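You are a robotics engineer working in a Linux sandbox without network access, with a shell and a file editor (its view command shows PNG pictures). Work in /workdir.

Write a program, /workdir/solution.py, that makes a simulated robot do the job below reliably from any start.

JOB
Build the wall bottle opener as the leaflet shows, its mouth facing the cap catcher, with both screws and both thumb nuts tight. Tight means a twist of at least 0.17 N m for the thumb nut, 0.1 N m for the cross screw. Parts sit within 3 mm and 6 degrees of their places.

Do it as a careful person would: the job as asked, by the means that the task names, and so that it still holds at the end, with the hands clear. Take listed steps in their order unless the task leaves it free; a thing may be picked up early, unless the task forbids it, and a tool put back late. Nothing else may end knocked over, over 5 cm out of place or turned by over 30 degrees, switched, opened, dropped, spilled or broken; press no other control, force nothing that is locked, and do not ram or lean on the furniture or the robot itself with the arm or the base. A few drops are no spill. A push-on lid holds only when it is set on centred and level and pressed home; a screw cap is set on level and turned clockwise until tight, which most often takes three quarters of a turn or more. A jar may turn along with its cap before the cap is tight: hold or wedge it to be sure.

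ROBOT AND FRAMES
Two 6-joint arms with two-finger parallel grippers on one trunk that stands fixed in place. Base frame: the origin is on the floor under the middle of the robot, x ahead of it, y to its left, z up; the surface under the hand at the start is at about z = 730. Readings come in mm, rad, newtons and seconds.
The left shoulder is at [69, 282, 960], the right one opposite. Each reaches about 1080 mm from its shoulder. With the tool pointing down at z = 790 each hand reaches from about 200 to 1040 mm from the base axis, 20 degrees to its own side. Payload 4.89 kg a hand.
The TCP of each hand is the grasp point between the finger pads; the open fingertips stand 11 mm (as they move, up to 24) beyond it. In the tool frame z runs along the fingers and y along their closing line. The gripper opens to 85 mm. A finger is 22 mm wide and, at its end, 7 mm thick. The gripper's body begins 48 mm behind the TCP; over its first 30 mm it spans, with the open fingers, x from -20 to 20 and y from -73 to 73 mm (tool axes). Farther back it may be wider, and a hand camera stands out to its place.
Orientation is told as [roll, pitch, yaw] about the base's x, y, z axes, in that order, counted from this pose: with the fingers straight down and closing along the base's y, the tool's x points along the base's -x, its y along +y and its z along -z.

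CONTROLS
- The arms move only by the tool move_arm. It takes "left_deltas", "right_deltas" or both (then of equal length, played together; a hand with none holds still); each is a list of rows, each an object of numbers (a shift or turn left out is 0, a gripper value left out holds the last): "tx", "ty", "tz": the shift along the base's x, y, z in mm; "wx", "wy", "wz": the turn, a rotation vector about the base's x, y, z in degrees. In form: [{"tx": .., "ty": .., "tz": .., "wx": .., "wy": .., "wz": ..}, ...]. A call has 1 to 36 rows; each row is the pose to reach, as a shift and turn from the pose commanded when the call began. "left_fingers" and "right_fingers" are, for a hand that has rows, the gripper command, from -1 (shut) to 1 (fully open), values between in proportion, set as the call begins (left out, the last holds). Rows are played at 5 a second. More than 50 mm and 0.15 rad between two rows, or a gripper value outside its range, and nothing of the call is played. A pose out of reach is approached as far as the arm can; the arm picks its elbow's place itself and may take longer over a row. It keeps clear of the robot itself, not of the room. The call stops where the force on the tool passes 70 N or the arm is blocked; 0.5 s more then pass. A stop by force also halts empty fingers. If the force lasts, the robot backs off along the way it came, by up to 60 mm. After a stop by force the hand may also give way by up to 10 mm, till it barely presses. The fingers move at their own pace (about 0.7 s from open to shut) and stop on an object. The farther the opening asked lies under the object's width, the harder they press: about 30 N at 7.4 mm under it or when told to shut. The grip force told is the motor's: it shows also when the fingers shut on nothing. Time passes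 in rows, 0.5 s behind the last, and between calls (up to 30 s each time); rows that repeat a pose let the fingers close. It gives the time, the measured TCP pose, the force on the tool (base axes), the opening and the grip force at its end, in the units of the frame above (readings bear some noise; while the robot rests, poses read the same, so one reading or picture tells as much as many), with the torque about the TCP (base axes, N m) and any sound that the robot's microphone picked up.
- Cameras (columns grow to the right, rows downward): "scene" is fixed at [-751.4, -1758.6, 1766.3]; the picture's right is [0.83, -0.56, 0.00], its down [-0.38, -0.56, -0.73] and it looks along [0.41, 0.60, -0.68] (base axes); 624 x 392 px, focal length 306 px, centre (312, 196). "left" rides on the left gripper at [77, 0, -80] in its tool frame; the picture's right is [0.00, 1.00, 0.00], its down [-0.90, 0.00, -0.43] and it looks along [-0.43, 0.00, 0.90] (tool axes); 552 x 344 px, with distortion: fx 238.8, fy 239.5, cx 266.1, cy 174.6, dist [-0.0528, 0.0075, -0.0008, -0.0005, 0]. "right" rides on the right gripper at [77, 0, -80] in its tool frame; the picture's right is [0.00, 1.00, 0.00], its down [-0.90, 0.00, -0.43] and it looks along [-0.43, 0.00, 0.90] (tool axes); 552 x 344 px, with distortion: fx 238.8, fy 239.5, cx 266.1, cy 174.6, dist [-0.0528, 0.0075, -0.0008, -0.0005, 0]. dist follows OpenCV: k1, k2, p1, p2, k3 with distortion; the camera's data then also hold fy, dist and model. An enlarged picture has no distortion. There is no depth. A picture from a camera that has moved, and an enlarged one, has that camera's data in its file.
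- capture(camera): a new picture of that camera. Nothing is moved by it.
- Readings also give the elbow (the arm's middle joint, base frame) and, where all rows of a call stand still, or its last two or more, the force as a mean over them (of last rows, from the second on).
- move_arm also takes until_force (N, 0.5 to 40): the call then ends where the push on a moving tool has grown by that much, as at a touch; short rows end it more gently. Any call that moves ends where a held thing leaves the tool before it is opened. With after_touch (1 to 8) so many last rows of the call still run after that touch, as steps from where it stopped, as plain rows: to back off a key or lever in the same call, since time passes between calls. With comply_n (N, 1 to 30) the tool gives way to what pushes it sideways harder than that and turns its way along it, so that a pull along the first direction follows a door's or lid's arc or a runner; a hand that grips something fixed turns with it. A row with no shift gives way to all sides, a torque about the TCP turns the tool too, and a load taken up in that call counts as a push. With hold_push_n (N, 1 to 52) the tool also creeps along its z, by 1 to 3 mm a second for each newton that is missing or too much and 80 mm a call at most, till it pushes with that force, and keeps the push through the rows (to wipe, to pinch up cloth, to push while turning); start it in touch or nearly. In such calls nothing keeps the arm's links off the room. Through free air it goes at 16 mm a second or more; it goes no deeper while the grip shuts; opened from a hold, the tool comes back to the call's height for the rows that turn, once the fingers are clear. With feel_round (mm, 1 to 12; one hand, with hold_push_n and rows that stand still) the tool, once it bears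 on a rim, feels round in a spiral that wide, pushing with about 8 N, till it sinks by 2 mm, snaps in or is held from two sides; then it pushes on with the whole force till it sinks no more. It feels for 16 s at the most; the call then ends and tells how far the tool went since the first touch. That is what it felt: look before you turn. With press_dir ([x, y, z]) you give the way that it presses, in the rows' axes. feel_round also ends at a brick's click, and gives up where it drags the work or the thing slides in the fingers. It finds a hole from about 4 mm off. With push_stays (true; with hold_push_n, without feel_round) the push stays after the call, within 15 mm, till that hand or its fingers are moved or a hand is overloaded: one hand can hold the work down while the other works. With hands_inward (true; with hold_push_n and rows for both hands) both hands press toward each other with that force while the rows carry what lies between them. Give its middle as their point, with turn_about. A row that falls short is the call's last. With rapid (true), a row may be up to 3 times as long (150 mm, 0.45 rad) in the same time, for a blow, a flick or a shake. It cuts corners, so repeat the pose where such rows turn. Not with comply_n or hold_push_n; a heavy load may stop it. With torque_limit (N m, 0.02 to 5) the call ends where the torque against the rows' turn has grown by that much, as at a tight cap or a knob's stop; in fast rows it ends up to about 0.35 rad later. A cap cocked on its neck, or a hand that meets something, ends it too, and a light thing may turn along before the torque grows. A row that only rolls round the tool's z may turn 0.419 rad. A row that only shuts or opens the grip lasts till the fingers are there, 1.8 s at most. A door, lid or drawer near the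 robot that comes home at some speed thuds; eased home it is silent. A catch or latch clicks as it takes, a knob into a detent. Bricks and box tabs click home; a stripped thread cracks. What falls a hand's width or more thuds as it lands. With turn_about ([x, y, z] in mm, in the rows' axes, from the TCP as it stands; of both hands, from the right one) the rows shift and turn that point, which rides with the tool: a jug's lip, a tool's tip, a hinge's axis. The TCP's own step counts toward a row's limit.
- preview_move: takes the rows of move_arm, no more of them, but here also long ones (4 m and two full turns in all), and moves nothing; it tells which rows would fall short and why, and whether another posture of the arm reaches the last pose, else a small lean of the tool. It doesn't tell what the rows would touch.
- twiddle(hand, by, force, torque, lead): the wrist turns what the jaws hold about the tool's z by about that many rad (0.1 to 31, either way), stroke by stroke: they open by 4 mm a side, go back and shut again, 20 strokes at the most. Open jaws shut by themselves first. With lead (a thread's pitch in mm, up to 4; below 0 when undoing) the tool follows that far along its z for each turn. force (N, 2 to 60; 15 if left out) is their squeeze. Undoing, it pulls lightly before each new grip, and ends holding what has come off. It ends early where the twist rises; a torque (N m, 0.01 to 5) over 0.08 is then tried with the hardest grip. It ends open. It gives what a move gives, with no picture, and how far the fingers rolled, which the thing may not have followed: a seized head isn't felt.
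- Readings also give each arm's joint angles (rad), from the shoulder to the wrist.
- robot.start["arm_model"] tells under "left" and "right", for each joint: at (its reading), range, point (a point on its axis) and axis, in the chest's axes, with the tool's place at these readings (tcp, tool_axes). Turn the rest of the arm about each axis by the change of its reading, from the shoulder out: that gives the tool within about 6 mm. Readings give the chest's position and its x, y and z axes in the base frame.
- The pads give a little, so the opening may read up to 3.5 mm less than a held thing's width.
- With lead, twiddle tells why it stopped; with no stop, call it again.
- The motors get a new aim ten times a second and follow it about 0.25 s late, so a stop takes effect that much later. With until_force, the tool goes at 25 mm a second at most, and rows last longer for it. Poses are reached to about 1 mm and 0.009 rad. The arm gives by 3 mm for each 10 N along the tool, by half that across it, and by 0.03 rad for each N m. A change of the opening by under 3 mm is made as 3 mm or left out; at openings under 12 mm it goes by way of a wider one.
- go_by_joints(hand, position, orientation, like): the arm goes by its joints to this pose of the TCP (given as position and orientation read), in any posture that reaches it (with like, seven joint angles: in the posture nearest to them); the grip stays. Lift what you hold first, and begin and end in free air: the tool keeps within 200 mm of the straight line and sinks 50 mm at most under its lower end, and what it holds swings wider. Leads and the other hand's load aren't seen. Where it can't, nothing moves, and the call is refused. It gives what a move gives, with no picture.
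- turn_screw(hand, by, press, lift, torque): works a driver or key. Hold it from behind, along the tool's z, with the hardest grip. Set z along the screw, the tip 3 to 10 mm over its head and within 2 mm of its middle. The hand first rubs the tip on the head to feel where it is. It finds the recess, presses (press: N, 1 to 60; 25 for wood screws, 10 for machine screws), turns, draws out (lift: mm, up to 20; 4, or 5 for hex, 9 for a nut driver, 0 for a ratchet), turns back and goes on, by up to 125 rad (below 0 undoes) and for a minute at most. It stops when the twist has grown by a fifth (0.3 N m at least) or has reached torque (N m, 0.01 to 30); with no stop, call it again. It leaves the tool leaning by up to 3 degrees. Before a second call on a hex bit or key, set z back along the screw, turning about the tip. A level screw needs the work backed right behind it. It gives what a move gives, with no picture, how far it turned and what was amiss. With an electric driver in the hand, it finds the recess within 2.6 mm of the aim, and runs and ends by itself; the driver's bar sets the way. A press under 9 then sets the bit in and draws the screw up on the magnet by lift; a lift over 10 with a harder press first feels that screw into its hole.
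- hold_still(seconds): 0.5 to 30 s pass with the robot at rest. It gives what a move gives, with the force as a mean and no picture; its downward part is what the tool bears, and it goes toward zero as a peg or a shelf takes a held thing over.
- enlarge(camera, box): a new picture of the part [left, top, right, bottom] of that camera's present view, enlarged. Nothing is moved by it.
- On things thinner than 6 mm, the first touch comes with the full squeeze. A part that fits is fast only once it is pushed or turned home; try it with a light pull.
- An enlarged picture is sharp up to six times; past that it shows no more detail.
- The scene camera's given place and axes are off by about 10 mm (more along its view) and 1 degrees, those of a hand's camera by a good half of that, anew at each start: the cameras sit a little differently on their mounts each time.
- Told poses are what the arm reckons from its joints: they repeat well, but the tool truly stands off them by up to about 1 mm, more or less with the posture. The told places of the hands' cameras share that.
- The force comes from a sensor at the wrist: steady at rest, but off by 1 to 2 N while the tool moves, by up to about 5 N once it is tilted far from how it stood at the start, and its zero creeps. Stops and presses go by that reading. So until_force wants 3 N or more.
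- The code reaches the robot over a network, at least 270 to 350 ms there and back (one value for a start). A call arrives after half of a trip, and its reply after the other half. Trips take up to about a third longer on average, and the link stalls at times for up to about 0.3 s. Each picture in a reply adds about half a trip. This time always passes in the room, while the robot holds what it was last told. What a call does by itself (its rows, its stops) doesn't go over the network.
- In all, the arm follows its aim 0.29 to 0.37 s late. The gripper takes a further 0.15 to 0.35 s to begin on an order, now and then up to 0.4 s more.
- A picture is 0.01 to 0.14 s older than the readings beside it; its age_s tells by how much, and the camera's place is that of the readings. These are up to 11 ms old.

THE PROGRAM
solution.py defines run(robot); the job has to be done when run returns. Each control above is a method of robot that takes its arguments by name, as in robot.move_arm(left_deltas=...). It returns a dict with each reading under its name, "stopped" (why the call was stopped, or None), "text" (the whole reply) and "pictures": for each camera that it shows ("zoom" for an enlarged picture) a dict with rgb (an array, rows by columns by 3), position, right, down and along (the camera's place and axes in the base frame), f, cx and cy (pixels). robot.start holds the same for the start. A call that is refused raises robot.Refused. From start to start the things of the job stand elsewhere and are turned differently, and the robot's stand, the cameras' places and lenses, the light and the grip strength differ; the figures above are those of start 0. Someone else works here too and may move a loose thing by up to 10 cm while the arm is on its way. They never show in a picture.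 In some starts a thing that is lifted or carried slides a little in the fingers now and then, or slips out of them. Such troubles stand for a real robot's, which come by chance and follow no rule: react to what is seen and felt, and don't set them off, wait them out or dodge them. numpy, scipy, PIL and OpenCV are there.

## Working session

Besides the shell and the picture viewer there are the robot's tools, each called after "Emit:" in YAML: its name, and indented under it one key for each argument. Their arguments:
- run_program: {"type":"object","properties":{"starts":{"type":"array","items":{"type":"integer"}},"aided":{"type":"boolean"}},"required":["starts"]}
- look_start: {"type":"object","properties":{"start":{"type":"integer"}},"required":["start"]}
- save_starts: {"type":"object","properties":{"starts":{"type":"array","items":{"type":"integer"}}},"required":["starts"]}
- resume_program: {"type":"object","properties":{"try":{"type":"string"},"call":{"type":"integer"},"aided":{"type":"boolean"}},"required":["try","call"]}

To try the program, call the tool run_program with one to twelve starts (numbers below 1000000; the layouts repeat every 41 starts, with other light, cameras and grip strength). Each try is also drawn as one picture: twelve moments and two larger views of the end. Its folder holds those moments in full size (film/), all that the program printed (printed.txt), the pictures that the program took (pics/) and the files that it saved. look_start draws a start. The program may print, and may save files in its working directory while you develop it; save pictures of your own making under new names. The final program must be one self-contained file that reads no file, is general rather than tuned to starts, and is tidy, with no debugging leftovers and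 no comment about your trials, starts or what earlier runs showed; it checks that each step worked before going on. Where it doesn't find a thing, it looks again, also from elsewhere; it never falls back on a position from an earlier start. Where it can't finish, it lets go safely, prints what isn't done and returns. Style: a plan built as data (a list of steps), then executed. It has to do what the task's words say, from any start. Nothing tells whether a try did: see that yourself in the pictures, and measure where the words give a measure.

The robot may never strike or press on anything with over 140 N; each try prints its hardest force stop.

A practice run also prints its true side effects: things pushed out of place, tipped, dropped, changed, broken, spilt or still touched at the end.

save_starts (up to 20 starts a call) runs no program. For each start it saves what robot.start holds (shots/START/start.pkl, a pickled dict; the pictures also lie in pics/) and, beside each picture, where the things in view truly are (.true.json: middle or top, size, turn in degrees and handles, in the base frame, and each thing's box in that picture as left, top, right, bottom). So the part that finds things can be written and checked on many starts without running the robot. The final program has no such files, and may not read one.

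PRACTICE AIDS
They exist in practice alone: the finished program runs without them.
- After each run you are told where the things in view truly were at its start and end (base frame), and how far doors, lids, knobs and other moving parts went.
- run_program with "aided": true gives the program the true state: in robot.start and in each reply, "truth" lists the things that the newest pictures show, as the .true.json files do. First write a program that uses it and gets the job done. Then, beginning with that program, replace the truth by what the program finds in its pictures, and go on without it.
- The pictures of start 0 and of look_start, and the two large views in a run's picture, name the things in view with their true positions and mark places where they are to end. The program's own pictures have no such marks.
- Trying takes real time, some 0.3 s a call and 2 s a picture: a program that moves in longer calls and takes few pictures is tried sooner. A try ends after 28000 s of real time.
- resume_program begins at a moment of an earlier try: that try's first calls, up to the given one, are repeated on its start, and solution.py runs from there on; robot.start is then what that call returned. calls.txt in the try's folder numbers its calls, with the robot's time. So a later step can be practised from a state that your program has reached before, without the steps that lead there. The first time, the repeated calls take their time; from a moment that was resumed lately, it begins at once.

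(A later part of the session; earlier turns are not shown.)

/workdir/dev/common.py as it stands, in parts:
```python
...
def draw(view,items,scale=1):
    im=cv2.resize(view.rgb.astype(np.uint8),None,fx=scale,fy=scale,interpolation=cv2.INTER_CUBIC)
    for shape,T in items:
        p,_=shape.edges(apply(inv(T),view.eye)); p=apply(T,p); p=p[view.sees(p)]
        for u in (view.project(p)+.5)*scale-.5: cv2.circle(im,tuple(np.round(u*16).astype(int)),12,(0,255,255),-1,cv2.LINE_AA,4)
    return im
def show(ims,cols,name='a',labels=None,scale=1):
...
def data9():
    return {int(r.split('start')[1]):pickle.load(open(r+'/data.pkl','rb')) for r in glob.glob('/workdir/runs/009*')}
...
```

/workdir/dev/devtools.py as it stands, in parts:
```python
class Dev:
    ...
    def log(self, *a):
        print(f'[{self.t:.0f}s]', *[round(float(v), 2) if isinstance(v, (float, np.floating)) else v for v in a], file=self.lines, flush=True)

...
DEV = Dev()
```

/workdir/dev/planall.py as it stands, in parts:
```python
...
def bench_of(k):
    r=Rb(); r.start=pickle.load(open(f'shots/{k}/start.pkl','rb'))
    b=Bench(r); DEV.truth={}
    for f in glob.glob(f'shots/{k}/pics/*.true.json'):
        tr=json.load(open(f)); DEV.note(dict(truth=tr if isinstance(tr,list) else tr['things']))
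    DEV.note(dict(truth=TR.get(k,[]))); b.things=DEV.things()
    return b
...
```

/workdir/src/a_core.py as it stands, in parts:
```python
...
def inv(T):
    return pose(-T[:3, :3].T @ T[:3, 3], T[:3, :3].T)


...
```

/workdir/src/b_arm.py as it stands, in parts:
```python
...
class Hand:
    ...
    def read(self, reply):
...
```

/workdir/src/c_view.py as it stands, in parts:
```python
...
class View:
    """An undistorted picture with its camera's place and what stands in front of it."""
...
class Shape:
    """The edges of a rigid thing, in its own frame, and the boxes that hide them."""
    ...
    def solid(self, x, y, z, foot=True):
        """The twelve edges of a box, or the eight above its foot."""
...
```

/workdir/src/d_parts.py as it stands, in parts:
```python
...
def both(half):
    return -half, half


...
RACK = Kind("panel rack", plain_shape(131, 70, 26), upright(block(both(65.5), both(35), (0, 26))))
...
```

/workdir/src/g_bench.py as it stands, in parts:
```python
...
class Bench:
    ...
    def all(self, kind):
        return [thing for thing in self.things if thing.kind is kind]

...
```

```bash
cd /workdir; cat src/h_jobs.py dev/devtools.py dev/exp4.py dev/planall.py dev/common.py dev/ov.py
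```

```text
# ---------------------------------------------------------------------------------------------------------------------
# The jobs
# ---------------------------------------------------------------------------------------------------------------------


@dataclass
class Recess:
    """An opening that a part's foot has to enter: the height of its rim over the part's place, the foot's half sizes, the
    tilts that put one corner ahead along x and y, and the height at which the part counts as in."""
    rim: float
    half: tuple
    tilts: tuple
    inside: float = 0.0
    corners: tuple = ((1, 1), (1, -1), (-1, 1), (-1, -1))


def sight(bench, hand, place, T):
    """Brings the load to a pose over its place, and there finds the board and the load afresh."""
    board = bench.board
    tool = board.pose @ place @ T @ inv(hand.load.held)
    if gap(tool, hand.aim)[0] < 40:
        hand.move(tool, step=6)
    else:
        bench.travel(hand, tool)
    seen = bench.fit(board, [hand.look(apply(board.pose, place[:3, 3]), 200)], (5, 5, 0.3, 0, 0, 3))
    if seen.support < 0.4:
        raise Setback("the board is not where it was seen")
    board.pose = seen.pose
    bench.check_load(hand)


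def height_over(bench, hand, place):
    return (inv(bench.board.pose @ place) @ hand.pose @ hand.load.held)[2, 3]


def corner_first(bench, hand, place, recess):
    """Lowers one corner of the load into a recess, pushes it sideways into the recess's corner and levels the load."""
    kind, margin, depth = hand.load.thing.kind, 1.8, 1.6

    def tilted(signs, share, outward, height):
        corner = vec(*(signs * recess.half), 0)
        R = turn(share * vec(-signs[1] * recess.tilts[1], signs[0] * recess.tilts[0], 0))
        return pose(corner + vec(*(outward * signs * np.sign(recess.tilts)), height), R) @ pose(-corner)

    def tools(*poses):
        return [bench.board.pose @ place @ T @ inv(hand.load.held) for T in poses]

    def ease_of(signs):
        ends = np.array(tools(tilted(signs, 1, 0, recess.rim + 30), tilted(signs, 1, 0, recess.rim - depth)))
        room = bench.relief().room(hand, ends, hand.opening, hand.opening).min()
        return 100 * (hand.reaches(ends).all() and room > 1) + 10 * hand.reaches(ends, 20).all() - ends[0, 2, 2] + min(room, 10) / 10

    for signs in (2 * sorted(vec(*recess.corners), key=ease_of, reverse=True))[:3]:
        sight(bench, hand, place, tilted(signs, 1, -margin, recess.rim + 9))
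        dipped = recess.rim - depth
        path = [tilted(signs, 1, -margin, dipped + h) for h in (7, 4, 2, 0.5, 0, 0)]
        path += [tilted(signs, 1, margin * s, dipped) for s in (-0.5, 0, 0.5, 1, 1)]
        path += [tilted(signs, 1 - s, margin, dipped - s * min(recess.rim / 3, 3)) for s in np.linspace(0.125, 1, 8)]
        path += [tilted(signs, 0, margin * s, recess.inside + s * (dipped - recess.inside) - 2) for s in (0.5, 0, 0)]
        hand.play(tools(*path), pressing=True, until_force=25)
        height = height_over(bench, hand, place) - recess.inside
        DEV.log("corner_first", kind.name, signs, "height", height, "force", hand.force, hand.reply["stopped"])  # DEV
        if height < 1.5:
            return
        hand.move(shifted(hand.pose, Z * (recess.rim + 9 - height - recess.inside)), step=6)
    raise Setback(f"the {kind.name} would not go in")


def lower(bench, hand, place, rim, inside, force=4.0, twist=0.0):
    """Lowers the load from over the rim of its hole, and wiggles it till it is down to the inside height."""
    for width in (1.2, 1.8, 1.2, 2.4, 1.5, None):
        hand.feel(-Z * (height_over(bench, hand, place) - inside + 3.5), force, step=3)
        height = height_over(bench, hand, place)
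        DEV.log("lower", hand.load.thing.kind.name, "at", (inv(bench.board.pose @ place) @ hand.pose @ hand.load.held)[:3, 3], "force", hand.force)  # DEV
        if height < inside + 1.8:
            return
        if width:
            hand.wiggle(width, twist)
    hand.move(shifted(hand.pose, Z * (rim + 9 - height)), step=6)
    raise Setback(f"the {hand.load.thing.kind.name} would not go in")


def aim_at(bench, hand, place, rim):
    sight(bench, hand, place, pose(Z * (rim + 10)))
    hand.settle(bench.board.pose @ place @ pose(Z * (rim + 4)) @ inv(hand.load.held))


def next_loose(bench, kind):
    return min((t for t in bench.all(kind) if t.place is None), key=lambda t: t.middle[0])


def leave(bench, hand, place):
    thing = hand.load.thing
    bench.let_go(hand, 7)
    thing.place = place
    DEV.check(bench, hand, thing)  # DEV


def seat_part(bench, kind, place, recesses):
    hand = bench.fetch(next_loose(bench, kind), bench.board.pose @ place)
    for recess in recesses:
        corner_first(bench, hand, place, recess)
        DEV.repeat(lambda: corner_first(bench, hand, place, recess), hand, recess.rim - recess.inside + 8)  # DEV
    leave(bench, hand, place)


def lay_slat(bench, place):
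    hand = bench.fetch(next_loose(bench, SLAT), bench.board.pose @ place)
    def go():
        aim_at(bench, hand, place, STUD_TOP - NOTCH_FLOOR)
        lower(bench, hand, place, STUD_TOP - NOTCH_FLOOR, 0, twist=1.0)
    go()
    DEV.repeat(go, hand, 28)  # DEV
    leave(bench, hand, place)


def set_screw(bench, place):
    hand = bench.fetch(next_loose(bench, SCREW), bench.board.pose @ place)
    aim_at(bench, hand, place, FLANGE + 0.5)
    lower(bench, hand, place, FLANGE + 0.5, 0)
    leave(bench, hand, place)


def fit_nut(bench, place):
    thing = next_loose(bench, NUT)
    hand = bench.fetch(thing, bench.board.pose @ place)
    aim_at(bench, hand, place, STUD_TOP - SLAT_TOP)
    hand.feel(-Z * 9, 3.5, step=2)
    DEV.log("nut at", (inv(bench.board.pose @ place) @ hand.pose @ hand.load.held)[:3, 3], "force", hand.force)  # DEV
    for _ in range(4):
        reply = hand.use("twiddle", by=25, lead=1.0, torque=0.25)
        DEV.log("twiddle", height_over(bench, hand, place), hand.opening, DEV.said(reply))  # DEV
        if reply["stopped"]:
            break
    hand.load = None
    hand.move(shifted(hand.aim, Z * 35), step=12)
    thing.place = place
    DEV.check(bench, hand, thing)  # DEV


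def driving_pose(hand, head):
    """The tool's pose with the driver's tip on a screw's head."""
    return pose(head + Z * DRIVER_BUTT[0].tool[2, 3], tool_axes(hand.heading(head)))


def drive_screws(bench):
    driver, screws = bench.all(DRIVER)[0], [t for t in bench.all(SCREW) if t.place is not None]
    heads = [apply(screw.pose, Z * (SCREW_LENGTH + 20)) for screw in screws]
    bench.inspect(driver)
    home, relief = driver.pose, bench.relief(driver)
    routes = []
    for first, worker in itertools.product(bench.hands, repeat=2):
        spare = sum(all(worker.reaches(driving_pose(worker, head), s) for head in heads) for s in (0, 10, 25))
        grips = DRIVER_HANDLE if first is worker else DRIVER_COLLAR
        costs, poses = holds(relief, first, home, DRIVER, grips)
        if spare and np.isfinite(costs.min()):
            routes.append((costs.min() + 2 * (first is worker) - spare, first, worker, grips[costs.argmin()], poses[costs.argmin()]))
    if not routes:
        raise Setback("no hand can bring the screwdriver to the screws")
    _, hand, worker, grip, tool = min(routes, key=lambda route: route[0])
    DEV.log("driver", hand.side, worker.side)  # DEV
    bench.take(hand, driver, grip, tool)
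    home, way_back = bench.taken_from, []
    for grips in [DRIVER_COLLAR[:2]] * (hand is worker) + [DRIVER_BUTT]:
        way_back.append((hand.load.grip, inv(hand.load.held)))
        hand = bench.hand_over(hand, [(grip, twin @ grip.tool) for grip in grips for twin in DRIVER.twins])
    for screw in screws:
        bench.update()
        bench.travel(hand, driving_pose(hand, apply(screw.pose, Z * (SCREW_LENGTH + 20))))
        for _ in range(3):
            seen = bench.fit(bench.board, [hand.look(screw.middle, 200)], (5, 5, 0.3, 0, 0, 3))
            bench.board.pose = seen.pose
            bench.check_load(hand)
            seen = bench.fit(screw, [hand.look(screw.middle, 40)], (1, 1, 4, 4, 4, 0), (3, 2, 1, 0.7))
            head = apply(seen.pose, Z * SCREW_LENGTH)
            R = tool_axes(hand.heading(head))
            hand.settle(pose(head + Z * 6 - R @ hand.load.held[:3, 3], R))
            reply = hand.use("turn_screw", by=80, press=10, lift=4, torque=0.18)
            DEV.log("turn_screw", height_over(bench, hand, screw.place), DEV.said(reply))  # DEV
            hand.move(shifted(hand.aim, Z * 18), step=6)
            if reply["stopped"]:
                break
        screw.place = flat(*screw.place[:2, 3], POCKET_FLOOR + FLANGE - 10.7)
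        bench.update()
        seen = bench.fit(screw, [hand.look(screw.middle, 40)], (1, 1, 4, 4, 4, 0), (3, 2, 1, 0.7))  # DEV
    for choice in reversed(way_back):
        hand = bench.hand_over(hand, [choice])
    bench.lay(hand, home)


class Dev:
    """Development only."""
    def __init__(self):
        np.set_printoptions(precision=2, suppress=True, linewidth=250)
        self.truth, self.n, self.t, self.calls, self.lines = {}, 0, 0, 0, open('log.txt', 'w')
        self.keep = True

    def log(self, *a):
        print(f'[{self.t:.0f}s]', *[round(float(v), 2) if isinstance(v, (float, np.floating)) else v for v in a], file=self.lines, flush=True)

    def call(self, hand, options, reply):
        self.t = reply['time']
        if reply['stopped'] and 'until_force' not in options or reply.get('sound') or reply.get('sounds'):
            self.log('  call', hand.side, {k: v for k, v in options.items() if 'deltas' not in k}, reply['stopped'], reply.get('sound'), reply.get('sounds'))

    def picture(self, hand, reply):
        self.note(reply)
        self.n += 1
        import pickle
        p = dict(reply['pictures']['zoom']); p['rgb'] = cv2.imencode('.png', p['rgb'])[1]
        pickle.dump(dict(pic=p, lens=hand.lens_error, opening=hand.opening, side=hand.side, pose=hand.pose, truth=reply.get('truth')), open(f'v{self.n:03d}.pkl', 'wb'))

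    def note(self, reply):
        for t in reply.get('truth', []):
            for k in [k for k in self.truth if k[0] == t['name'] and np.linalg.norm(np.subtract(k[1], t['centre'])) < 8]:
                del self.truth[k]
            self.truth[t['name'], tuple(t['centre'])] = t

    def fit(self, thing, views, start, result):
        if not self.keep:
            return
        m = thing.kind.middle
        self.log(f'  fit v{self.n:03d}', thing.kind.name, 'support', result.support, result.count, 'at', apply(result.pose, m), 'moved', apply(result.pose, m) - apply(start, m), rotvec_of(result.pose[:3, :3] @ start[:3, :3].T))
        view = views[-1]
        im = np.ascontiguousarray(view.rgb.astype(np.uint8))
        p, _ = thing.kind.shape.edges(apply(inv(result.pose), view.eye)); p = apply(result.pose, p)
        if len(p):
            for u in view.project(p[view.sees(p)]):
                cv2.circle(im, tuple(np.round(u * 16).astype(int)), 9, (0, 255, 255), -1, cv2.LINE_AA, 4)
        cv2.imwrite(f'f{self.n:03d}_{thing.kind.name.split()[0]}.jpg', im[..., ::-1])

    repeats = 0

    def repeat(self, action, hand, lift):
        rng = np.random.default_rng(self.n)
        for _ in range(self.repeats):
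            hand.move(shifted(hand.aim, Z * lift), step=6)
            action()

    def said(self, reply):
        self.t = reply['time']
        skip = ('time', 'left_', 'right_', 'chest', 'truth', 'left joints', 'right joints', '- ')
        return repr(reply['stopped']) + ' | ' + ' '.join(l for l in reply['text'].split('\n') if not l.startswith(skip))[:500]

    def leg(self, thing, leg):
        self.log('leg', thing.kind.name, leg.hand.side, 'grip', thing.kind.grips.index(leg.grip), 'last' if leg.last else 'stop at %s' % leg.pose[:3, 3], 'lean', angle_between(leg.start[:3, 2], -Z), angle_between(leg.end[:3, 2], -Z))

    def check(self, bench, hand, thing):
        bench.update()
        hand.fingers(85)
        v = hand.look(thing.middle, 2 * thing.kind.radius + 30)
        bench.fit(thing, [v], (3, 3, 3, 3, 3, 3), (3, 2, 1, .7))

    def recognise(self, bench, thing, views):
        starts = [thing.pose]
        if thing.kind is SCREW:
            starts += [pose(thing.middle, turn(Z * a)) @ pose(-thing.middle) @ thing.pose for a in range(45, 360, 45)]
        self.keep = False
        best = max((bench.fit(thing, views, (5, 5, 3, 5, 5, 30), (5, 3, 2, 1, .7), start=T) for T in starts), key=lambda f: f.support)
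        self.keep = True
        T = bench.fit(thing, views, (5, 5, 3, 5, 5, 30), (2, 1, .7, .5), start=best.pose).pose
        kind = thing.kind
        T = level(T) if kind.turned else T
        rest = turn(Z * (heading_of(T[:3, 1]) - 90)) @ turn(kind.rests[0])
        return kind.lying(rest, *apply(T, kind.middle)[:2], 738 if kind in (SIDE, BOTTOM) else TABLE)

    def things(self):
        names = {'oak backboard': BOARD, 'cast opener': OPENER, 'notched catcher side': SIDE, 'catcher bottom': BOTTOM, 'front slat': SLAT, 'cross screw': SCREW,
                 'thumb nut': NUT, 'cross screwdriver': DRIVER, 'panel rack': RACK, 'screw block': SCREW_BLOCK, 'nut board': NUT_BOARD}
        out = []
        for t in self.truth.values():
            c, k = vec(*t['centre']), names.get(t['name'])
            if t['name'] == 'wall opener leaflet':
                out.append(Thing(LEAFLET, flat(c[0] - 96.5, c[1], TABLE)))
            elif k:
                R = turn(Z * (t['yaw'] + 180 * (k in (SCREW, DRIVER)))) @ turn(k.rests[0])
                out.append(Thing(k, k.lying(R, c[0], c[1], 738 if k in (SIDE, BOTTOM) else TABLE)))
        return out


DEV = Dev()


def run(robot):
    b = Bench(robot)
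    DEV.note(robot.start)
    L, R = b.hands
    L.move(pose((760, 250, 1060), tool_axes(0, 12)), step=45); L.look()
    b.things = DEV.things()
    b.park(L)
    R.move(pose((760, -200, 1060), tool_axes(0, 12)), step=45); R.look()
    b.things = DEV.things()
    for h in (R, L):
        b.calibrate(h)
    board = b.board
    b.things = [board] + [t for t in DEV.things() if t.kind is not BOARD]
    first = any(np.linalg.norm(b.board.middle[:2] - p) < 8 for p in [(744, 70), (739, -110), (617, 71), (657, -33)])
    DEV.repeats = 1
    try:
        seat_part(b, OPENER, flat(POCKET_X, 0, POCKET_FLOOR), [Recess(3, (26, 40), (3, 2.5))])
        if first:
            for y in (-SCREW_Y, SCREW_Y):
                set_screw(b, flat(POCKET_X, y, POCKET_FLOOR - 0.5))
            drive_screws(b)
            return
        for y in (-SIDE_Y, SIDE_Y):
            seat_part(b, SIDE, flat(SIDE_X, y, GROOVE_FLOOR, 90), [Recess(6, (5, 52), (13, 2.5))])
        seat_part(b, BOTTOM, flat(BOTTOM_X, 0, GROOVE_FLOOR), [Recess(50, (5, 46.5), (0, 3), 40), Recess(6, (5, 46.5), (13, 0), 0, ((1, 1), (1, -1)))])
        for x in STUDS_X:
            lay_slat(b, flat(x, 0, NOTCH_FLOOR))
        for x in STUDS_X:
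            fit_nut(b, flat(x, 0, SLAT_TOP))
    except Setback as e:
        DEV.log('SETBACK', e)
exec(open('/workdir/dev/common.py').read()); os.chdir('/tmp'); exec(open('/workdir/dev/devtools.py').read()); os.chdir('/workdir')
import json
class Rb: pass
TR=pickle.load(open('dev/truth9.pkl','rb')) if os.path.exists('dev/truth9.pkl') else {k:d['truth'] for k,d in data9().items()}
pickle.dump(TR,open('dev/truth9.pkl','wb'))
def bench_of(k):
    r=Rb(); r.start=pickle.load(open(f'shots/{k}/start.pkl','rb'))
    b=Bench(r); DEV.truth={}
    for f in glob.glob(f'shots/{k}/pics/*.true.json'):
        tr=json.load(open(f)); DEV.note(dict(truth=tr if isinstance(tr,list) else tr['things']))
    DEV.note(dict(truth=TR.get(k,[]))); b.things=DEV.things()
    return b
if __name__=='__main__':
  for k in (map(int,sys.argv[1:]) if sys.argv[1:] else range(41)):
    b=bench_of(k)
    out=[]; t0=time.time()
    for kind,place in [(OPENER,flat(POCKET_X,0,17)),(SCREW,flat(-75,-31,16.5)),(SCREW,flat(-75,31,16.5)),(SIDE,flat(92,-52,14,90)),(SIDE,flat(92,52,14,90)),(BOTTOM,flat(130,0,14)),(SLAT,flat(66,0,64)),(SLAT,flat(118,0,64)),(NUT,flat(66,0,81)),(NUT,flat(118,0,81))]:
        th=min((t for t in b.all(kind) if t.place is None),key=lambda t:t.middle[0],default=None)
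        if th is None: out.append('?'+kind.name[:3]); continue
        try:
            leg=next_leg(b.relief(th),b.hands,th,b.board.pose@place,b.stops(kind))
            a=angle_between(leg.start[:3,2],-Z)
            if a>1 or not leg.last: out.append(f"{kind.name[:3]}:{leg.hand.side[0]}{'' if leg.last else '*'}{a:.0f}")
        except Setback as e: out.append(f'{kind.name[:3]}:FAIL{np.round(th.middle[:2])}{heading_of(th.pose[:3,1]):.0f}')
        th.place=place
    print(k,*out)
import pickle,glob,sys,os,time
from PIL import Image, ImageDraw
for _f in sorted(glob.glob('/workdir/src/*.py')): exec(compile(open(_f).read(),_f,'exec'))
np.set_printoptions(precision=2,suppress=True,linewidth=200)
def draw(view,items,scale=1):
    im=cv2.resize(view.rgb.astype(np.uint8),None,fx=scale,fy=scale,interpolation=cv2.INTER_CUBIC)
    for shape,T in items:
        p,_=shape.edges(apply(inv(T),view.eye)); p=apply(T,p); p=p[view.sees(p)]
        for u in (view.project(p)+.5)*scale-.5: cv2.circle(im,tuple(np.round(u*16).astype(int)),12,(0,255,255),-1,cv2.LINE_AA,4)
    return im
def show(ims,cols,name='a',labels=None,scale=1):
    ims=[np.clip(i,0,255).astype(np.uint8) for i in ims]
    if scale!=1: ims=[cv2.resize(i,None,fx=scale,fy=scale,interpolation=cv2.INTER_AREA) for i in ims]
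    h=max(i.shape[0] for i in ims); w=max(i.shape[1] for i in ims)
    out=Image.new('RGB',(w*cols,h*((len(ims)+cols-1)//cols)))
    for k,i in enumerate(ims):
        p=Image.fromarray(i).convert('RGB')
        if labels: ImageDraw.Draw(p).text((3,3),str(labels[k]),fill=(255,255,0))
        out.paste(p,(k%cols*w,k//cols*h))
    out.save(f'/workdir/pics/{name}.png')
def data9():
    return {int(r.split('start')[1]):pickle.load(open(r+'/data.pkl','rb')) for r in glob.glob('/workdir/runs/009*')}
def loadview(run,n):
    d=pickle.load(open(sorted(glob.glob('/workdir/runs/'+run))[-1]+f'/v{n:03d}.pkl','rb'))
    p=dict(d['pic']); p['rgb']=cv2.imdecode(p['rgb'],1)
    return View(p,d['pose'][:3,3],d['lens'],d['opening']),d
import sys,glob
from PIL import Image,ImageDraw
# usage: ov.py rundir cols scale n1 n2 ... (fit overlays / raw views)
run=sorted(glob.glob('/workdir/runs/'+sys.argv[1]))[-1]; cols=int(sys.argv[2]); sc=float(sys.argv[3]); ims=[]
for a in sys.argv[4:]:
    raw=a.endswith('r'); a=a.rstrip('r')
    for n in (range(int(a.split('-')[0]),int(a.split('-')[1])+1) if '-' in a else [int(a)]):
        fs=[] if raw else sorted(glob.glob(f'{run}/f{n:03d}_*.jpg'))
        if fs: ims+=[(f.split('/')[-1][:-4],Image.open(f)) for f in fs]
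        else:
            import pickle,cv2
            ims.append((f'v{n}',Image.fromarray(cv2.imdecode(pickle.load(open(f'{run}/v{n:03d}.pkl','rb'))['pic']['rgb'],1))))
w,h=int(552*sc),int(347*sc); out=Image.new('RGB',(w*cols,h*((len(ims)+cols-1)//cols)))
for k,(l,i) in enumerate(ims):
    i=i.resize((w,h),Image.LANCZOS); ImageDraw.Draw(i).text((3,3),l,fill=(255,255,0)); out.paste(i,(k%cols*w,k//cols*h))
out.save('/workdir/pics/a.png')
```

```bash
cd /workdir; cat dev/collect2.py dev/col1.py dev/col2.py dev/prep9.py; cat > /tmp/a.py <<'E'
exec(open('/workdir/dev/common.py').read())
D=data9()
d=D[20]
print([(s['side'],s['tag'] if isinstance(s['tag'],str) else s['tag'][0]) for s in d['shots']])
for t in d['truth']: print(t['name'],t['centre'],t.get('size'),t.get('yaw'),{k:v for k,v in t.items() if k not in('name','centre','size','yaw','box')})
show([s['pic']['rgb'] for s in d['shots'] if s['tag']=='survey'],3)
E
python3 /tmp/a.py | cut -c1-220
```

```text
def run(robot):
    import pickle
    L, R = Hand(robot, 'left'), Hand(robot, 'right')
    truth = {}
    def note(reply):
        for t in reply.get('truth', []):
            truth[t['name'], tuple(t['centre'])] = t
    note(robot.start)
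    out = []
    park = {h: pose((480, 470 * h.sign, 1000), tool_axes()) for h in (L, R)}
    def shot(h, tag, box):
        reply = robot.enlarge(camera=h.side, box=[int(v) for v in box]); note(reply)
        out.append(dict(side=h.side, tag=tag, pic=reply['pictures']['zoom'], pose=h.pose, opening=h.opening, box=box))
    R.move(park[R])
    for h in (L, R):
        for x, y, lean in ((600, 330, 0), (800, 330, 12), (770, 70, 12), (600, 70, 0)):
            h.move(pose((x, y * h.sign, 1060), tool_axes(0, lean)))
            shot(h, 'survey', (106, 4, 426, 204))
        b = [t for t in truth.values() if t['name'] == 'oak backboard']
        if not b:
            note(robot.capture(camera=h.side)); b = [t for t in truth.values() if t['name'] == 'oak backboard']
        b = vec(*b[0]['centre']); b[2] = 750
        c = b.copy()
        while not h.reaches(pose(c + Z * 230, tool_axes()), 5):
            c += 5 * unit((h.base - c) * vec(1, 1, 0))
        hd = h.posture(pose(c, tool_axes()))[0]
        h.move(pose(c + Z * 230, tool_axes(hd)))
        shot(h, 'cal', (110, 40, 422, 234))
        for yaw in (0, -120, 120):
            h.move(pose(c + Z * 120, tool_axes(hd + yaw)))
            shot(h, 'cal', (46, 20, 486, 294))
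        h.move(pose(c + Z * 120, tool_axes(hd)), opening=0)
        shot(h, 'fing', (206, 175, 326, 250))
        h.move(park[h], opening=85)
    sizes = {'thumb nut': 70, 'cross screw': 50, 'cast opener': 120, 'front slat': 160, 'panel rack': 200, 'cross screwdriver': 250}
    for h in (L, R):
        for t in list(truth.values()):
            if t['name'] not in sizes or (t['centre'][1] > 0) != (h is L):
                continue
            c = vec(*t['centre'])
            hd = h.posture(pose(c, tool_axes()))[0]
            z = 845 if sizes[t['name']] < 170 else 900
            for lean, back in ((0, -50), (0, 0), (10, 30), (20, 60), (30, 90), (35, 130), (35, 170)):
                T = pose(np.r_[c[:2], z] - back * along(hd), tool_axes(hd, lean, hd))
                if h.reaches(T, 3) and T[0, 3] < 930:
                    break
            h.move(shifted(h.aim, Z * (900 - h.aim[2, 3])), shifted(T, Z * (900 - z)), T)
            p = apply(inv(h.pose @ CAMERA_MOUNT), c)
            uv = p[:2] / p[2] * 239 + (266, 174)
            r = sizes[t['name']] / 2 * 239 / p[2]
            shot(h, (t['name'], tuple(t['centre'])), (max(uv[0] - r * 1.6, 0), max(uv[1] - r, 0), min(uv[0] + r * 1.6, 552), min(uv[1] + r, 344)))
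        h.move(shifted(h.aim, Z * (900 - h.aim[2, 3])), park[h])
    pickle.dump(dict(shots=out, truth=list(truth.values())), open('data.pkl', 'wb'))
exec(open('/workdir/dev/planall.py').read().split("if __name__")[0])
LENS=pickle.load(open('dev/lens9.pkl','rb'))
rows=[]
def feat(rgb):
    l=np.log(cv2.GaussianBlur(rgb,(0,0),0.7)+8); return np.stack([l[...,0]-l[...,1],l[...,1]-l[...,2],l.mean(-1)],-1)
for k,d in sorted(data9().items()):
    b=bench_of(k); rel=b.relief()
    for side in ('left','right'):
        views=[(s['tag'],View(s['pic'],s['pose'][:3,3],LENS[k][side],s['opening'])) for s in d['shots'] if s['side']==side and s['tag']!='fing']
        tabs=[]
        for tag,v in views:
            F=feat(v.rgb)
            g=np.array([(x,y,730.) for x in range(460,900,6) for y in range(-500,380,6)]); g=g[rel.at(g,40)<731]; g=g[v.sees(g)]
            if len(g)>50:
                tabs.append(np.median(v.sample(F,v.project(g)[None])[0],0))
        ref=np.median(tabs[:4],0); print(k,side,ref,np.std(tabs,0))
        for tag,v in views:
            F=feat(v.rgb)-ref
            def add(name,pts,th=None):
                v.screens=[(o.pose@T,[box]) for o in b.things if o is not th for T,box in o.kind.bulk]
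                pts=pts[v.sees(pts)]
                if len(pts): rows.extend((name,k,side,*f) for f in v.sample(F,v.project(pts)[None])[0])
            g=np.array([(x,y,730.) for x in range(460,900,15) for y in range(-500,380,15)]); add('table',g[rel.at(g,8)<731])
            for th in b.things:
                K=th.kind
                if K is DRIVER:
                    add('green',apply(th.pose,[(0,0,z) for z in (108,111,114,196)]),th); add('black',apply(th.pose,[(0,0,z) for z in range(140,176,4)]),th)
                elif K is LEAFLET: add('paper',apply(th.pose@K.bulk[0][0],[(0,y,z) for y in range(-190,190,15) for z in (3,12)]),th)
                elif K is SCREW: pass
                elif K is NUT: add(K.name,apply(th.pose,[7.5*along(a)+Z*z for a in range(0,360,45) for z in (9,13)]),th)
                else:
                    box=K.bulk[0][1] if K is not OPENER else block((-12,20),(-20,20),(0,24))
                    add(K.name,apply(th.pose,skin(box+[[3.5],[-3.5]],8 if K is not BOARD else 20)),th)
pickle.dump(rows,open('dev/col.pkl','wb'))
exec(open('/workdir/dev/planall.py').read().split("if __name__")[0])
LENS=pickle.load(open('dev/lens9.pkl','rb'))
def feat(rgb):
    l=np.log(cv2.GaussianBlur(rgb,(0,0),0.7)+8); return np.stack([l[...,0]-l[...,1],l[...,1]-l[...,2],l.mean(-1)],-1)
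ims=[];labs=[];fs=[]
for k,d in sorted(data9().items()):
    b=bench_of(k)
    for t in DEV.truth.values():
        if t['name']!='cross screw': continue
        c=vec(*t['centre'])
        vs=[(s['tag'],View(s['pic'],s['pose'][:3,3],LENS[k][s['side']],s['opening'])) for s in d['shots'] if s['tag'] not in('fing','cal')]
        vs=[(g,v) for g,v in vs if v.sees(c[None],12)[0]]
        sv=sorted([v for g,v in vs if g=='survey'],key=lambda v:-v.scale(c))[:1]; cl=sorted([v for g,v in vs if g!='survey'],key=lambda v:-v.scale(c))[:1]
        for v in (sv+cl+cl+sv)[:2]:
            u=v.project(c); s=v.scale(c); M=np.array([[s*44/120,0,u[0]-22*s],[0,s*44/120,u[1]-22*s]])
            im=cv2.warpAffine(v.rgb,M,(120,120),flags=cv2.WARP_INVERSE_MAP|cv2.INTER_CUBIC)
            F=feat(np.clip(im,0,255)); f=F[50:70,50:70].mean((0,1))-np.median(F,(0,1))
            ims.append(im); labs.append(f'{k} {s:.1f}\n{f[0]:.2f} {f[1]:.2f} {f[2]:.2f}')
show(ims,12,'a',labs)
# calibrates the 009 data and stores survey views + truth-seeded things
exec(open('/workdir/dev/planall.py').read().split("if __name__")[0])
DEV.keep=False
out={}
for k,d in sorted(data9().items()):
    b=bench_of(k); res={}
    for h in b.hands:
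        sh=[s for s in d['shots'] if s['side']==h.side]
        cal=[View(s['pic'],s['pose'][:3,3],np.eye(4),s['opening']) for s in sh if s['tag']=='cal']
        t0=time.time()
        for off in [(0,0,0),(0,0,10),(0,0,-10),(-6,0,0),(6,0,0),(0,6,0),(0,-6,0)]:
            for v in cal: v.frame=v.tool@CAMERA_MOUNT@pose(off)
            r=fit(cal,BOARD.shape,b.board.pose,(5,5,1.5,0,0,5),(10,8,6,4,3,2,2,1.5,1,.7,.7),None,(6,6,9,.7,.7,.7))
            if r.support>.9: break
            print('retry',k,r.support)
        le=inv(cal[0].tool@CAMERA_MOUNT)@cal[0].frame
        0 and print(k,h.side,round(r.support,2),le[:3,3],rotvec_of(le[:3,:3]),r.pose[:3,3]-b.board.pose[:3,3],round(time.time()-t0,1))
        res[h.side]=le
    out[k]=res
pickle.dump(out,open('dev/lens9.pkl','wb'))
[('left', 'survey'), ('left', 'survey'), ('left', 'survey'), ('left', 'survey'), ('left', 'cal'), ('left', 'cal'), ('left', 'cal'), ('left', 'cal'), ('left', 'fing'), ('right', 'survey'), ('right', 'survey'), ('right', '
oak backboard [793.0, -63.0, 771.0] [300.0, 130.0, 82.0] 84.0 {'tilt': 0, 'foot_top_z': [730.0, 812.0]}
notched catcher side [757.0, -291.0, 766.0] [10.0, 104.0, 56.0] -108.0 {'tilt': 0, 'foot_top_z': [738.0, 794.0]}
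notched catcher side [743.0, -336.0, 766.0] [10.0, 104.0, 56.0] -108.0 {'tilt': 0, 'foot_top_z': [738.0, 794.0]}
catcher bottom [728.0, -382.0, 762.0] [10.0, 93.0, 49.0] -108.0 {'tilt': 0, 'foot_top_z': [738.0, 787.0]}
front slat [943.0, -237.0, 736.0] [34.0, 122.0, 12.0] -21.0 {'tilt': 0, 'foot_top_z': [730.0, 742.0]}
front slat [896.0, -465.0, 736.0] [34.0, 122.0, 12.0] -132.0 {'tilt': 0, 'foot_top_z': [730.0, 742.0]}
cast opener [640.0, 100.0, 746.0] [52.0, 80.0, 33.0] -19.0 {'tilt': 0, 'foot_top_z': [730.0, 763.0]}
thumb nut [994.0, 177.0, 737.0] [25.0, 25.0, 15.0] -40.0 {'tilt': 0, 'foot_top_z': [730.0, 745.0]}
thumb nut [910.0, 84.0, 737.0] [25.0, 25.0, 15.0] 95.0 {'tilt': 0, 'foot_top_z': [730.0, 745.0]}
cross screw [904.0, 151.0, 734.0] [11.0, 11.0, 15.0] 102.0 {'tilt': 74, 'foot_top_z': [727.0, 742.0]}
cross screw [952.0, -223.0, 746.0] [11.0, 11.0, 15.0] -124.0 {'tilt': 74, 'foot_top_z': [738.0, 755.0]}
panel rack [743.0, -336.0, 743.0] [131.0, 70.0, 26.0] -108.0 {'tilt': 0, 'foot_top_z': [730.0, 756.0]}
cross screwdriver [771.0, 284.0, 745.0] [204.0, 34.0, 31.0] 35.0 {'tilt': 0, 'foot_top_z': [730.0, 761.0], 'handles': [[725.0, 251.0, 745.0]]}
opener blank [768.0, 458.0, 741.0] [130.0, 46.0, 22.0] 0.0 {'tilt': 0, 'foot_top_z': [730.0, 752.0]}
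backing square [713.0, 540.0, 736.0] [50.0, 50.0, 12.0] -90.0 {'tilt': 0, 'foot_top_z': [730.0, 742.0]}
heel block [798.0, 540.0, 743.0] [36.0, 24.0, 26.0] -90.0 {'tilt': 0, 'foot_top_z': [730.0, 756.0]}
clamp bar [883.0, 520.0, 737.0] [28.0, 94.0, 14.0] 0.0 {'tilt': 0, 'foot_top_z': [730.0, 744.0]}
screw block [963.0, 80.0, 741.0] [90.0, 40.0, 22.0] -90.0 {'tilt': 0, 'foot_top_z': [730.0, 752.0]}
nut board [963.0, -80.0, 743.0] [110.0, 50.0, 26.0] -90.0 {'tilt': 0, 'foot_top_z': [730.0, 756.0]}
wall opener leaflet [1127.0, -112.0, 863.0] [420.0, 193.0, 265.0] -89.0 {'tilt': 0, 'foot_top_z': [730.0, 995.0]}
```

View /workdir/pics/a.png

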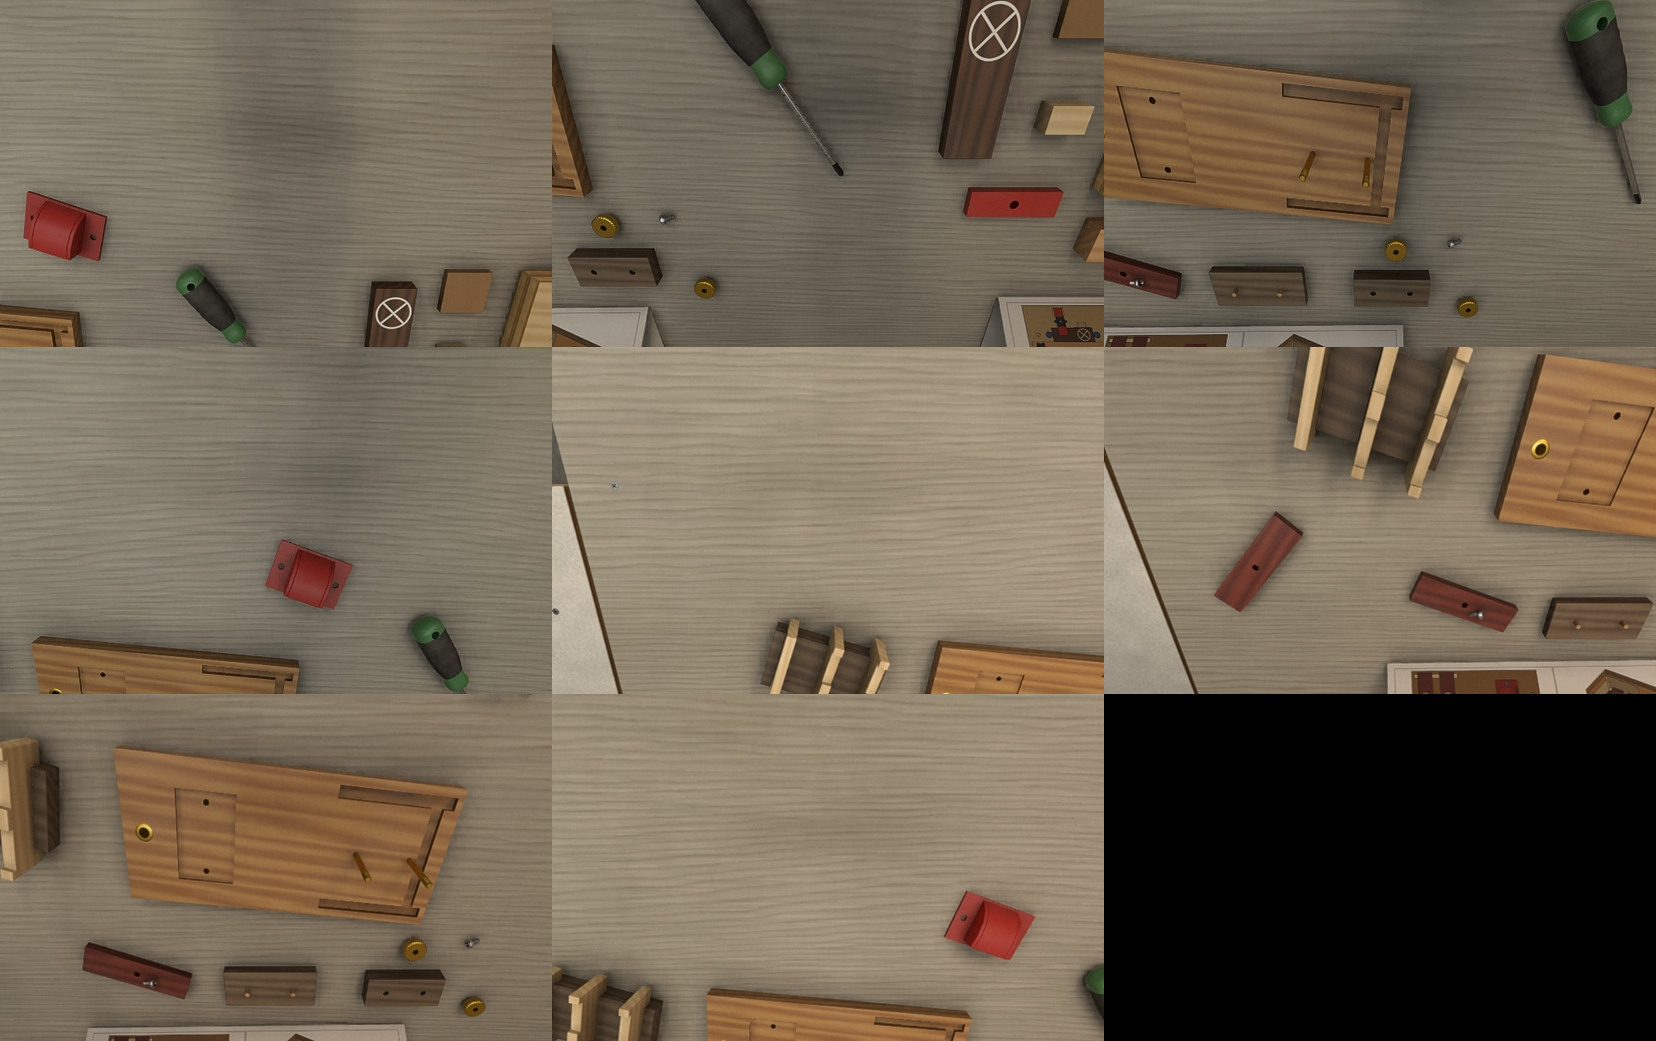

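```bash
cd /workdir; cat > /tmp/a.py <<'E'
exec(open('/workdir/dev/planall.py').read().split("if __name__")[0])
import collections
R=collections.defaultdict(list)
for k in range(41):
    b=bench_of(k)
    for t in DEV.truth.values(): R[t['name']].append(t['centre']+[t['yaw']]+t['size'])
for n,v in R.items():
    v=np.array(v); print(f'{n:28s}',len(v),v[:,:4].min(0),v[:,:4].max(0),v[0,4:])
E
python3 /tmp/a.py | cut -c1-170
cat > /tmp/b.py <<'E'
exec(open('/workdir/dev/planall.py').read().split("if __name__")[0])
M={'table':((0,0,-0.04),(0.014,0.017,0.12),(0.5,-0.3,-0.3)),'paper':((-0.01,-0.03,0.20),(0.017,0.018,0.08),(0.5,-0.1,-0.1)),'black':((0.01,-0.03,-0.83),(0.016,0.018,0.14),(0.3,0,0)),'green':((-0.38,0.29,-0.43),(0.045,0.052,0.15),(-0.8,0.5,-0.5)),'oak':((0.23,0.27,-0.24),(0.030,0.051,0.13),(0.5,-0.6,-0.2)),'maple':((0.12,0.19,-0.11),(0.044,0.056,0.29),(0.9,-0.8,-0.8)),'walnut':((0.12,0.11,-0.63),(0.024,0.033,0.23),(0.7,-0.2,-0.1)),'redwood':((0.46,0.04,-0.73),(0.054,0.031,0.14),(0.7,-0.3,-0.3)),'red':((0.90,0.02,-0.67),(0.144,0.050,0.29),(0.8,-0.8,-0.8)),'brass':((0.20,0.88,-0.52),(0.042,0.097,0.27),(0.7,-0.8,-0.6))}
PAL=np.array([(110,110,110),(255,255,255),(0,0,0),(0,255,0),(255,140,0),(255,200,200),(0,100,255),(160,0,160),(255,0,0),(255,255,0)])
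def feat(rgb):
    l=np.log(cv2.GaussianBlur(rgb,(0,0),0.7)+8); return np.stack([l[...,0]-l[...,1],l[...,1]-l[...,2],l.mean(-1)],-1)
D=data9(); ims=[]
for k,idx in ((20,(1,2,5,6)),(34,(1,2,5,6)),(18,(1,2,5,6))):
    sh=[s for s in D[k]['shots'] if s['tag']=='survey']
    for i in idx:
        ref=np.median(np.concatenate([feat(s['pic']['rgb'].astype(np.float32)).reshape(-1,3) for s in sh if s['side']==sh[i]['side']]),0)
        F=feat(sh[i]['pic']['rgb'].astype(np.float32))-ref; P=[]
        for m,s,c in M.values():
            C=np.array([[1,c[0],c[1]],[c[0],1,c[2]],[c[1],c[2],1]])*np.outer(s,s)
            W=np.linalg.cholesky(np.linalg.inv(C)); d=(((F-m)@W)**2).sum(-1)
            P.append(np.linalg.det(W)*(1+d/4)**-3.5)
        P=np.stack(P,-1); P/=P.sum(-1,keepdims=True); ims.append(P@PAL)
show(ims,4,scale=.8)
E
python3 /tmp/b.py
```

```text
oak backboard                41 [ 519. -143.  771. -178.] [829. 249. 771. 170.] [300. 130.  82.]
notched catcher side         82 [ 582. -398.  766. -122.] [792. -58. 766. -56.] [ 10. 104.  56.]
catcher bottom               41 [ 584. -444.  762. -122.] [ 791. -148.  762.  -56.] [10. 93. 49.]
front slat                   82 [ 477. -476.  736. -179.] [1091.   36.  736.  178.] [ 34. 122.  12.]
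cast opener                  41 [ 501. -113.  746. -174.] [1018.  354.  746.  161.] [52. 80. 33.]
thumb nut                    82 [ 567. -427.  737. -178.] [1038.  324.  749.  172.] [25. 25. 15.]
cross screw                  74 [ 573. -240.  734. -180.] [988. 362. 746. 178.] [11. 11. 15.]
panel rack                   41 [ 599. -398.  743. -122.] [ 789. -103.  743.  -56.] [131.  70.  26.]
cross screwdriver            37 [634. 165. 745. -39.] [972. 466. 745.  35.] [204.  34.  31.]
opener blank                 27 [668. 408. 741.   0.] [818. 608. 741.   0.] [130.  46.  22.]
screw block                  25 [863.  30. 741. -90.] [1013.  230.  741.  -90.] [90. 40. 22.]
backing square               17 [613. 490. 736. -90.] [763. 690. 736. -90.] [50. 50. 12.]
heel block                   16 [698. 490. 743. -90.] [848. 690. 743. -90.] [36. 24. 26.]
clamp bar                    12 [783. 520. 737.   0.] [933. 670. 737.   0.] [28. 94. 14.]
nut board                    19 [ 845. -130.  743. -116.] [1013.   70.  743.  -73.] [110.  50.  26.]
wall opener leaflet          13 [1010. -112.  863.  -93.] [1177.  182.  863.  -89.] [420. 193. 265.]
maple bottle opener          7 [ 573. -815.  741.  -90.] [ 673. -715.  741.  -90.] [ 48. 128.  22.]
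pen box                      2 [ 703. -895.  743. -180.] [ 853. -745.  743. -180.] [ 40. 150.  26.]
walnut bottle opener         4 [ 573. -795.  741.  -90.] [ 623. -795.  741.  -90.] [ 48. 128.  22.]
```

View /workdir/pics/a.png

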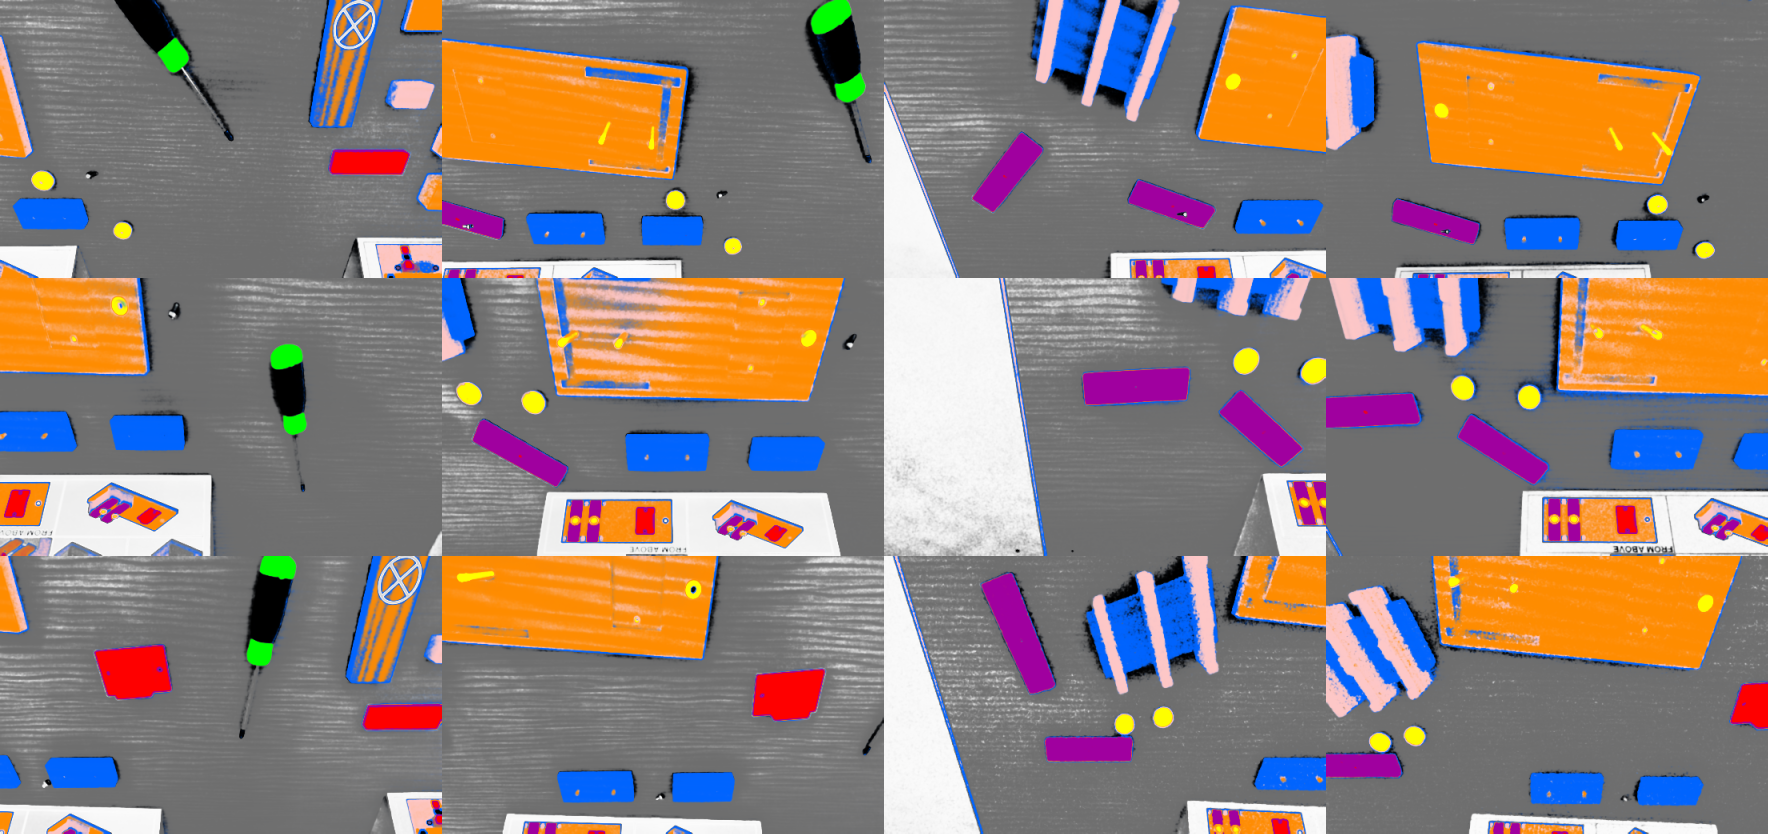

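```bash
cd /workdir; cat > /tmp/a.py <<'E'
exec(open('/workdir/dev/planall.py').read().split("if __name__")[0])
LENS=pickle.load(open('dev/lens9.pkl','rb'))
D=data9(); ims=[]
sh=Shape(); sh.solid(both(65.5),both(35),(0,8))
for x in (-48,0,48):
    for s in (-1,1): sh.solid((x+s*5.5,x+s*17.5),both(35),(8,26))
for k in (20,34):
    b=bench_of(k)
    for s in D[k]['shots']:
        if s['tag'][0]=='panel rack':
            v=View(s['pic'],s['pose'][:3,3],LENS[k][s['side']],s['opening']); v.rgb=np.clip(v.rgb*1.6,0,255)
            ims.append(draw(v,[(sh,b.all(RACK)[0].pose)],1.5))
import glob
for r in sorted(glob.glob('runs/017*'))[:12]:
    fs=sorted(glob.glob(r+'/f*_bottom.jpg'))
    if fs: ims.append(np.clip(cv2.resize(cv2.imread(fs[0])[...,::-1],None,fx=1.5,fy=1.5)*1.5,0,255))
show(ims[:4],2)
E
python3 /tmp/a.py
```

```text
(no output)
```

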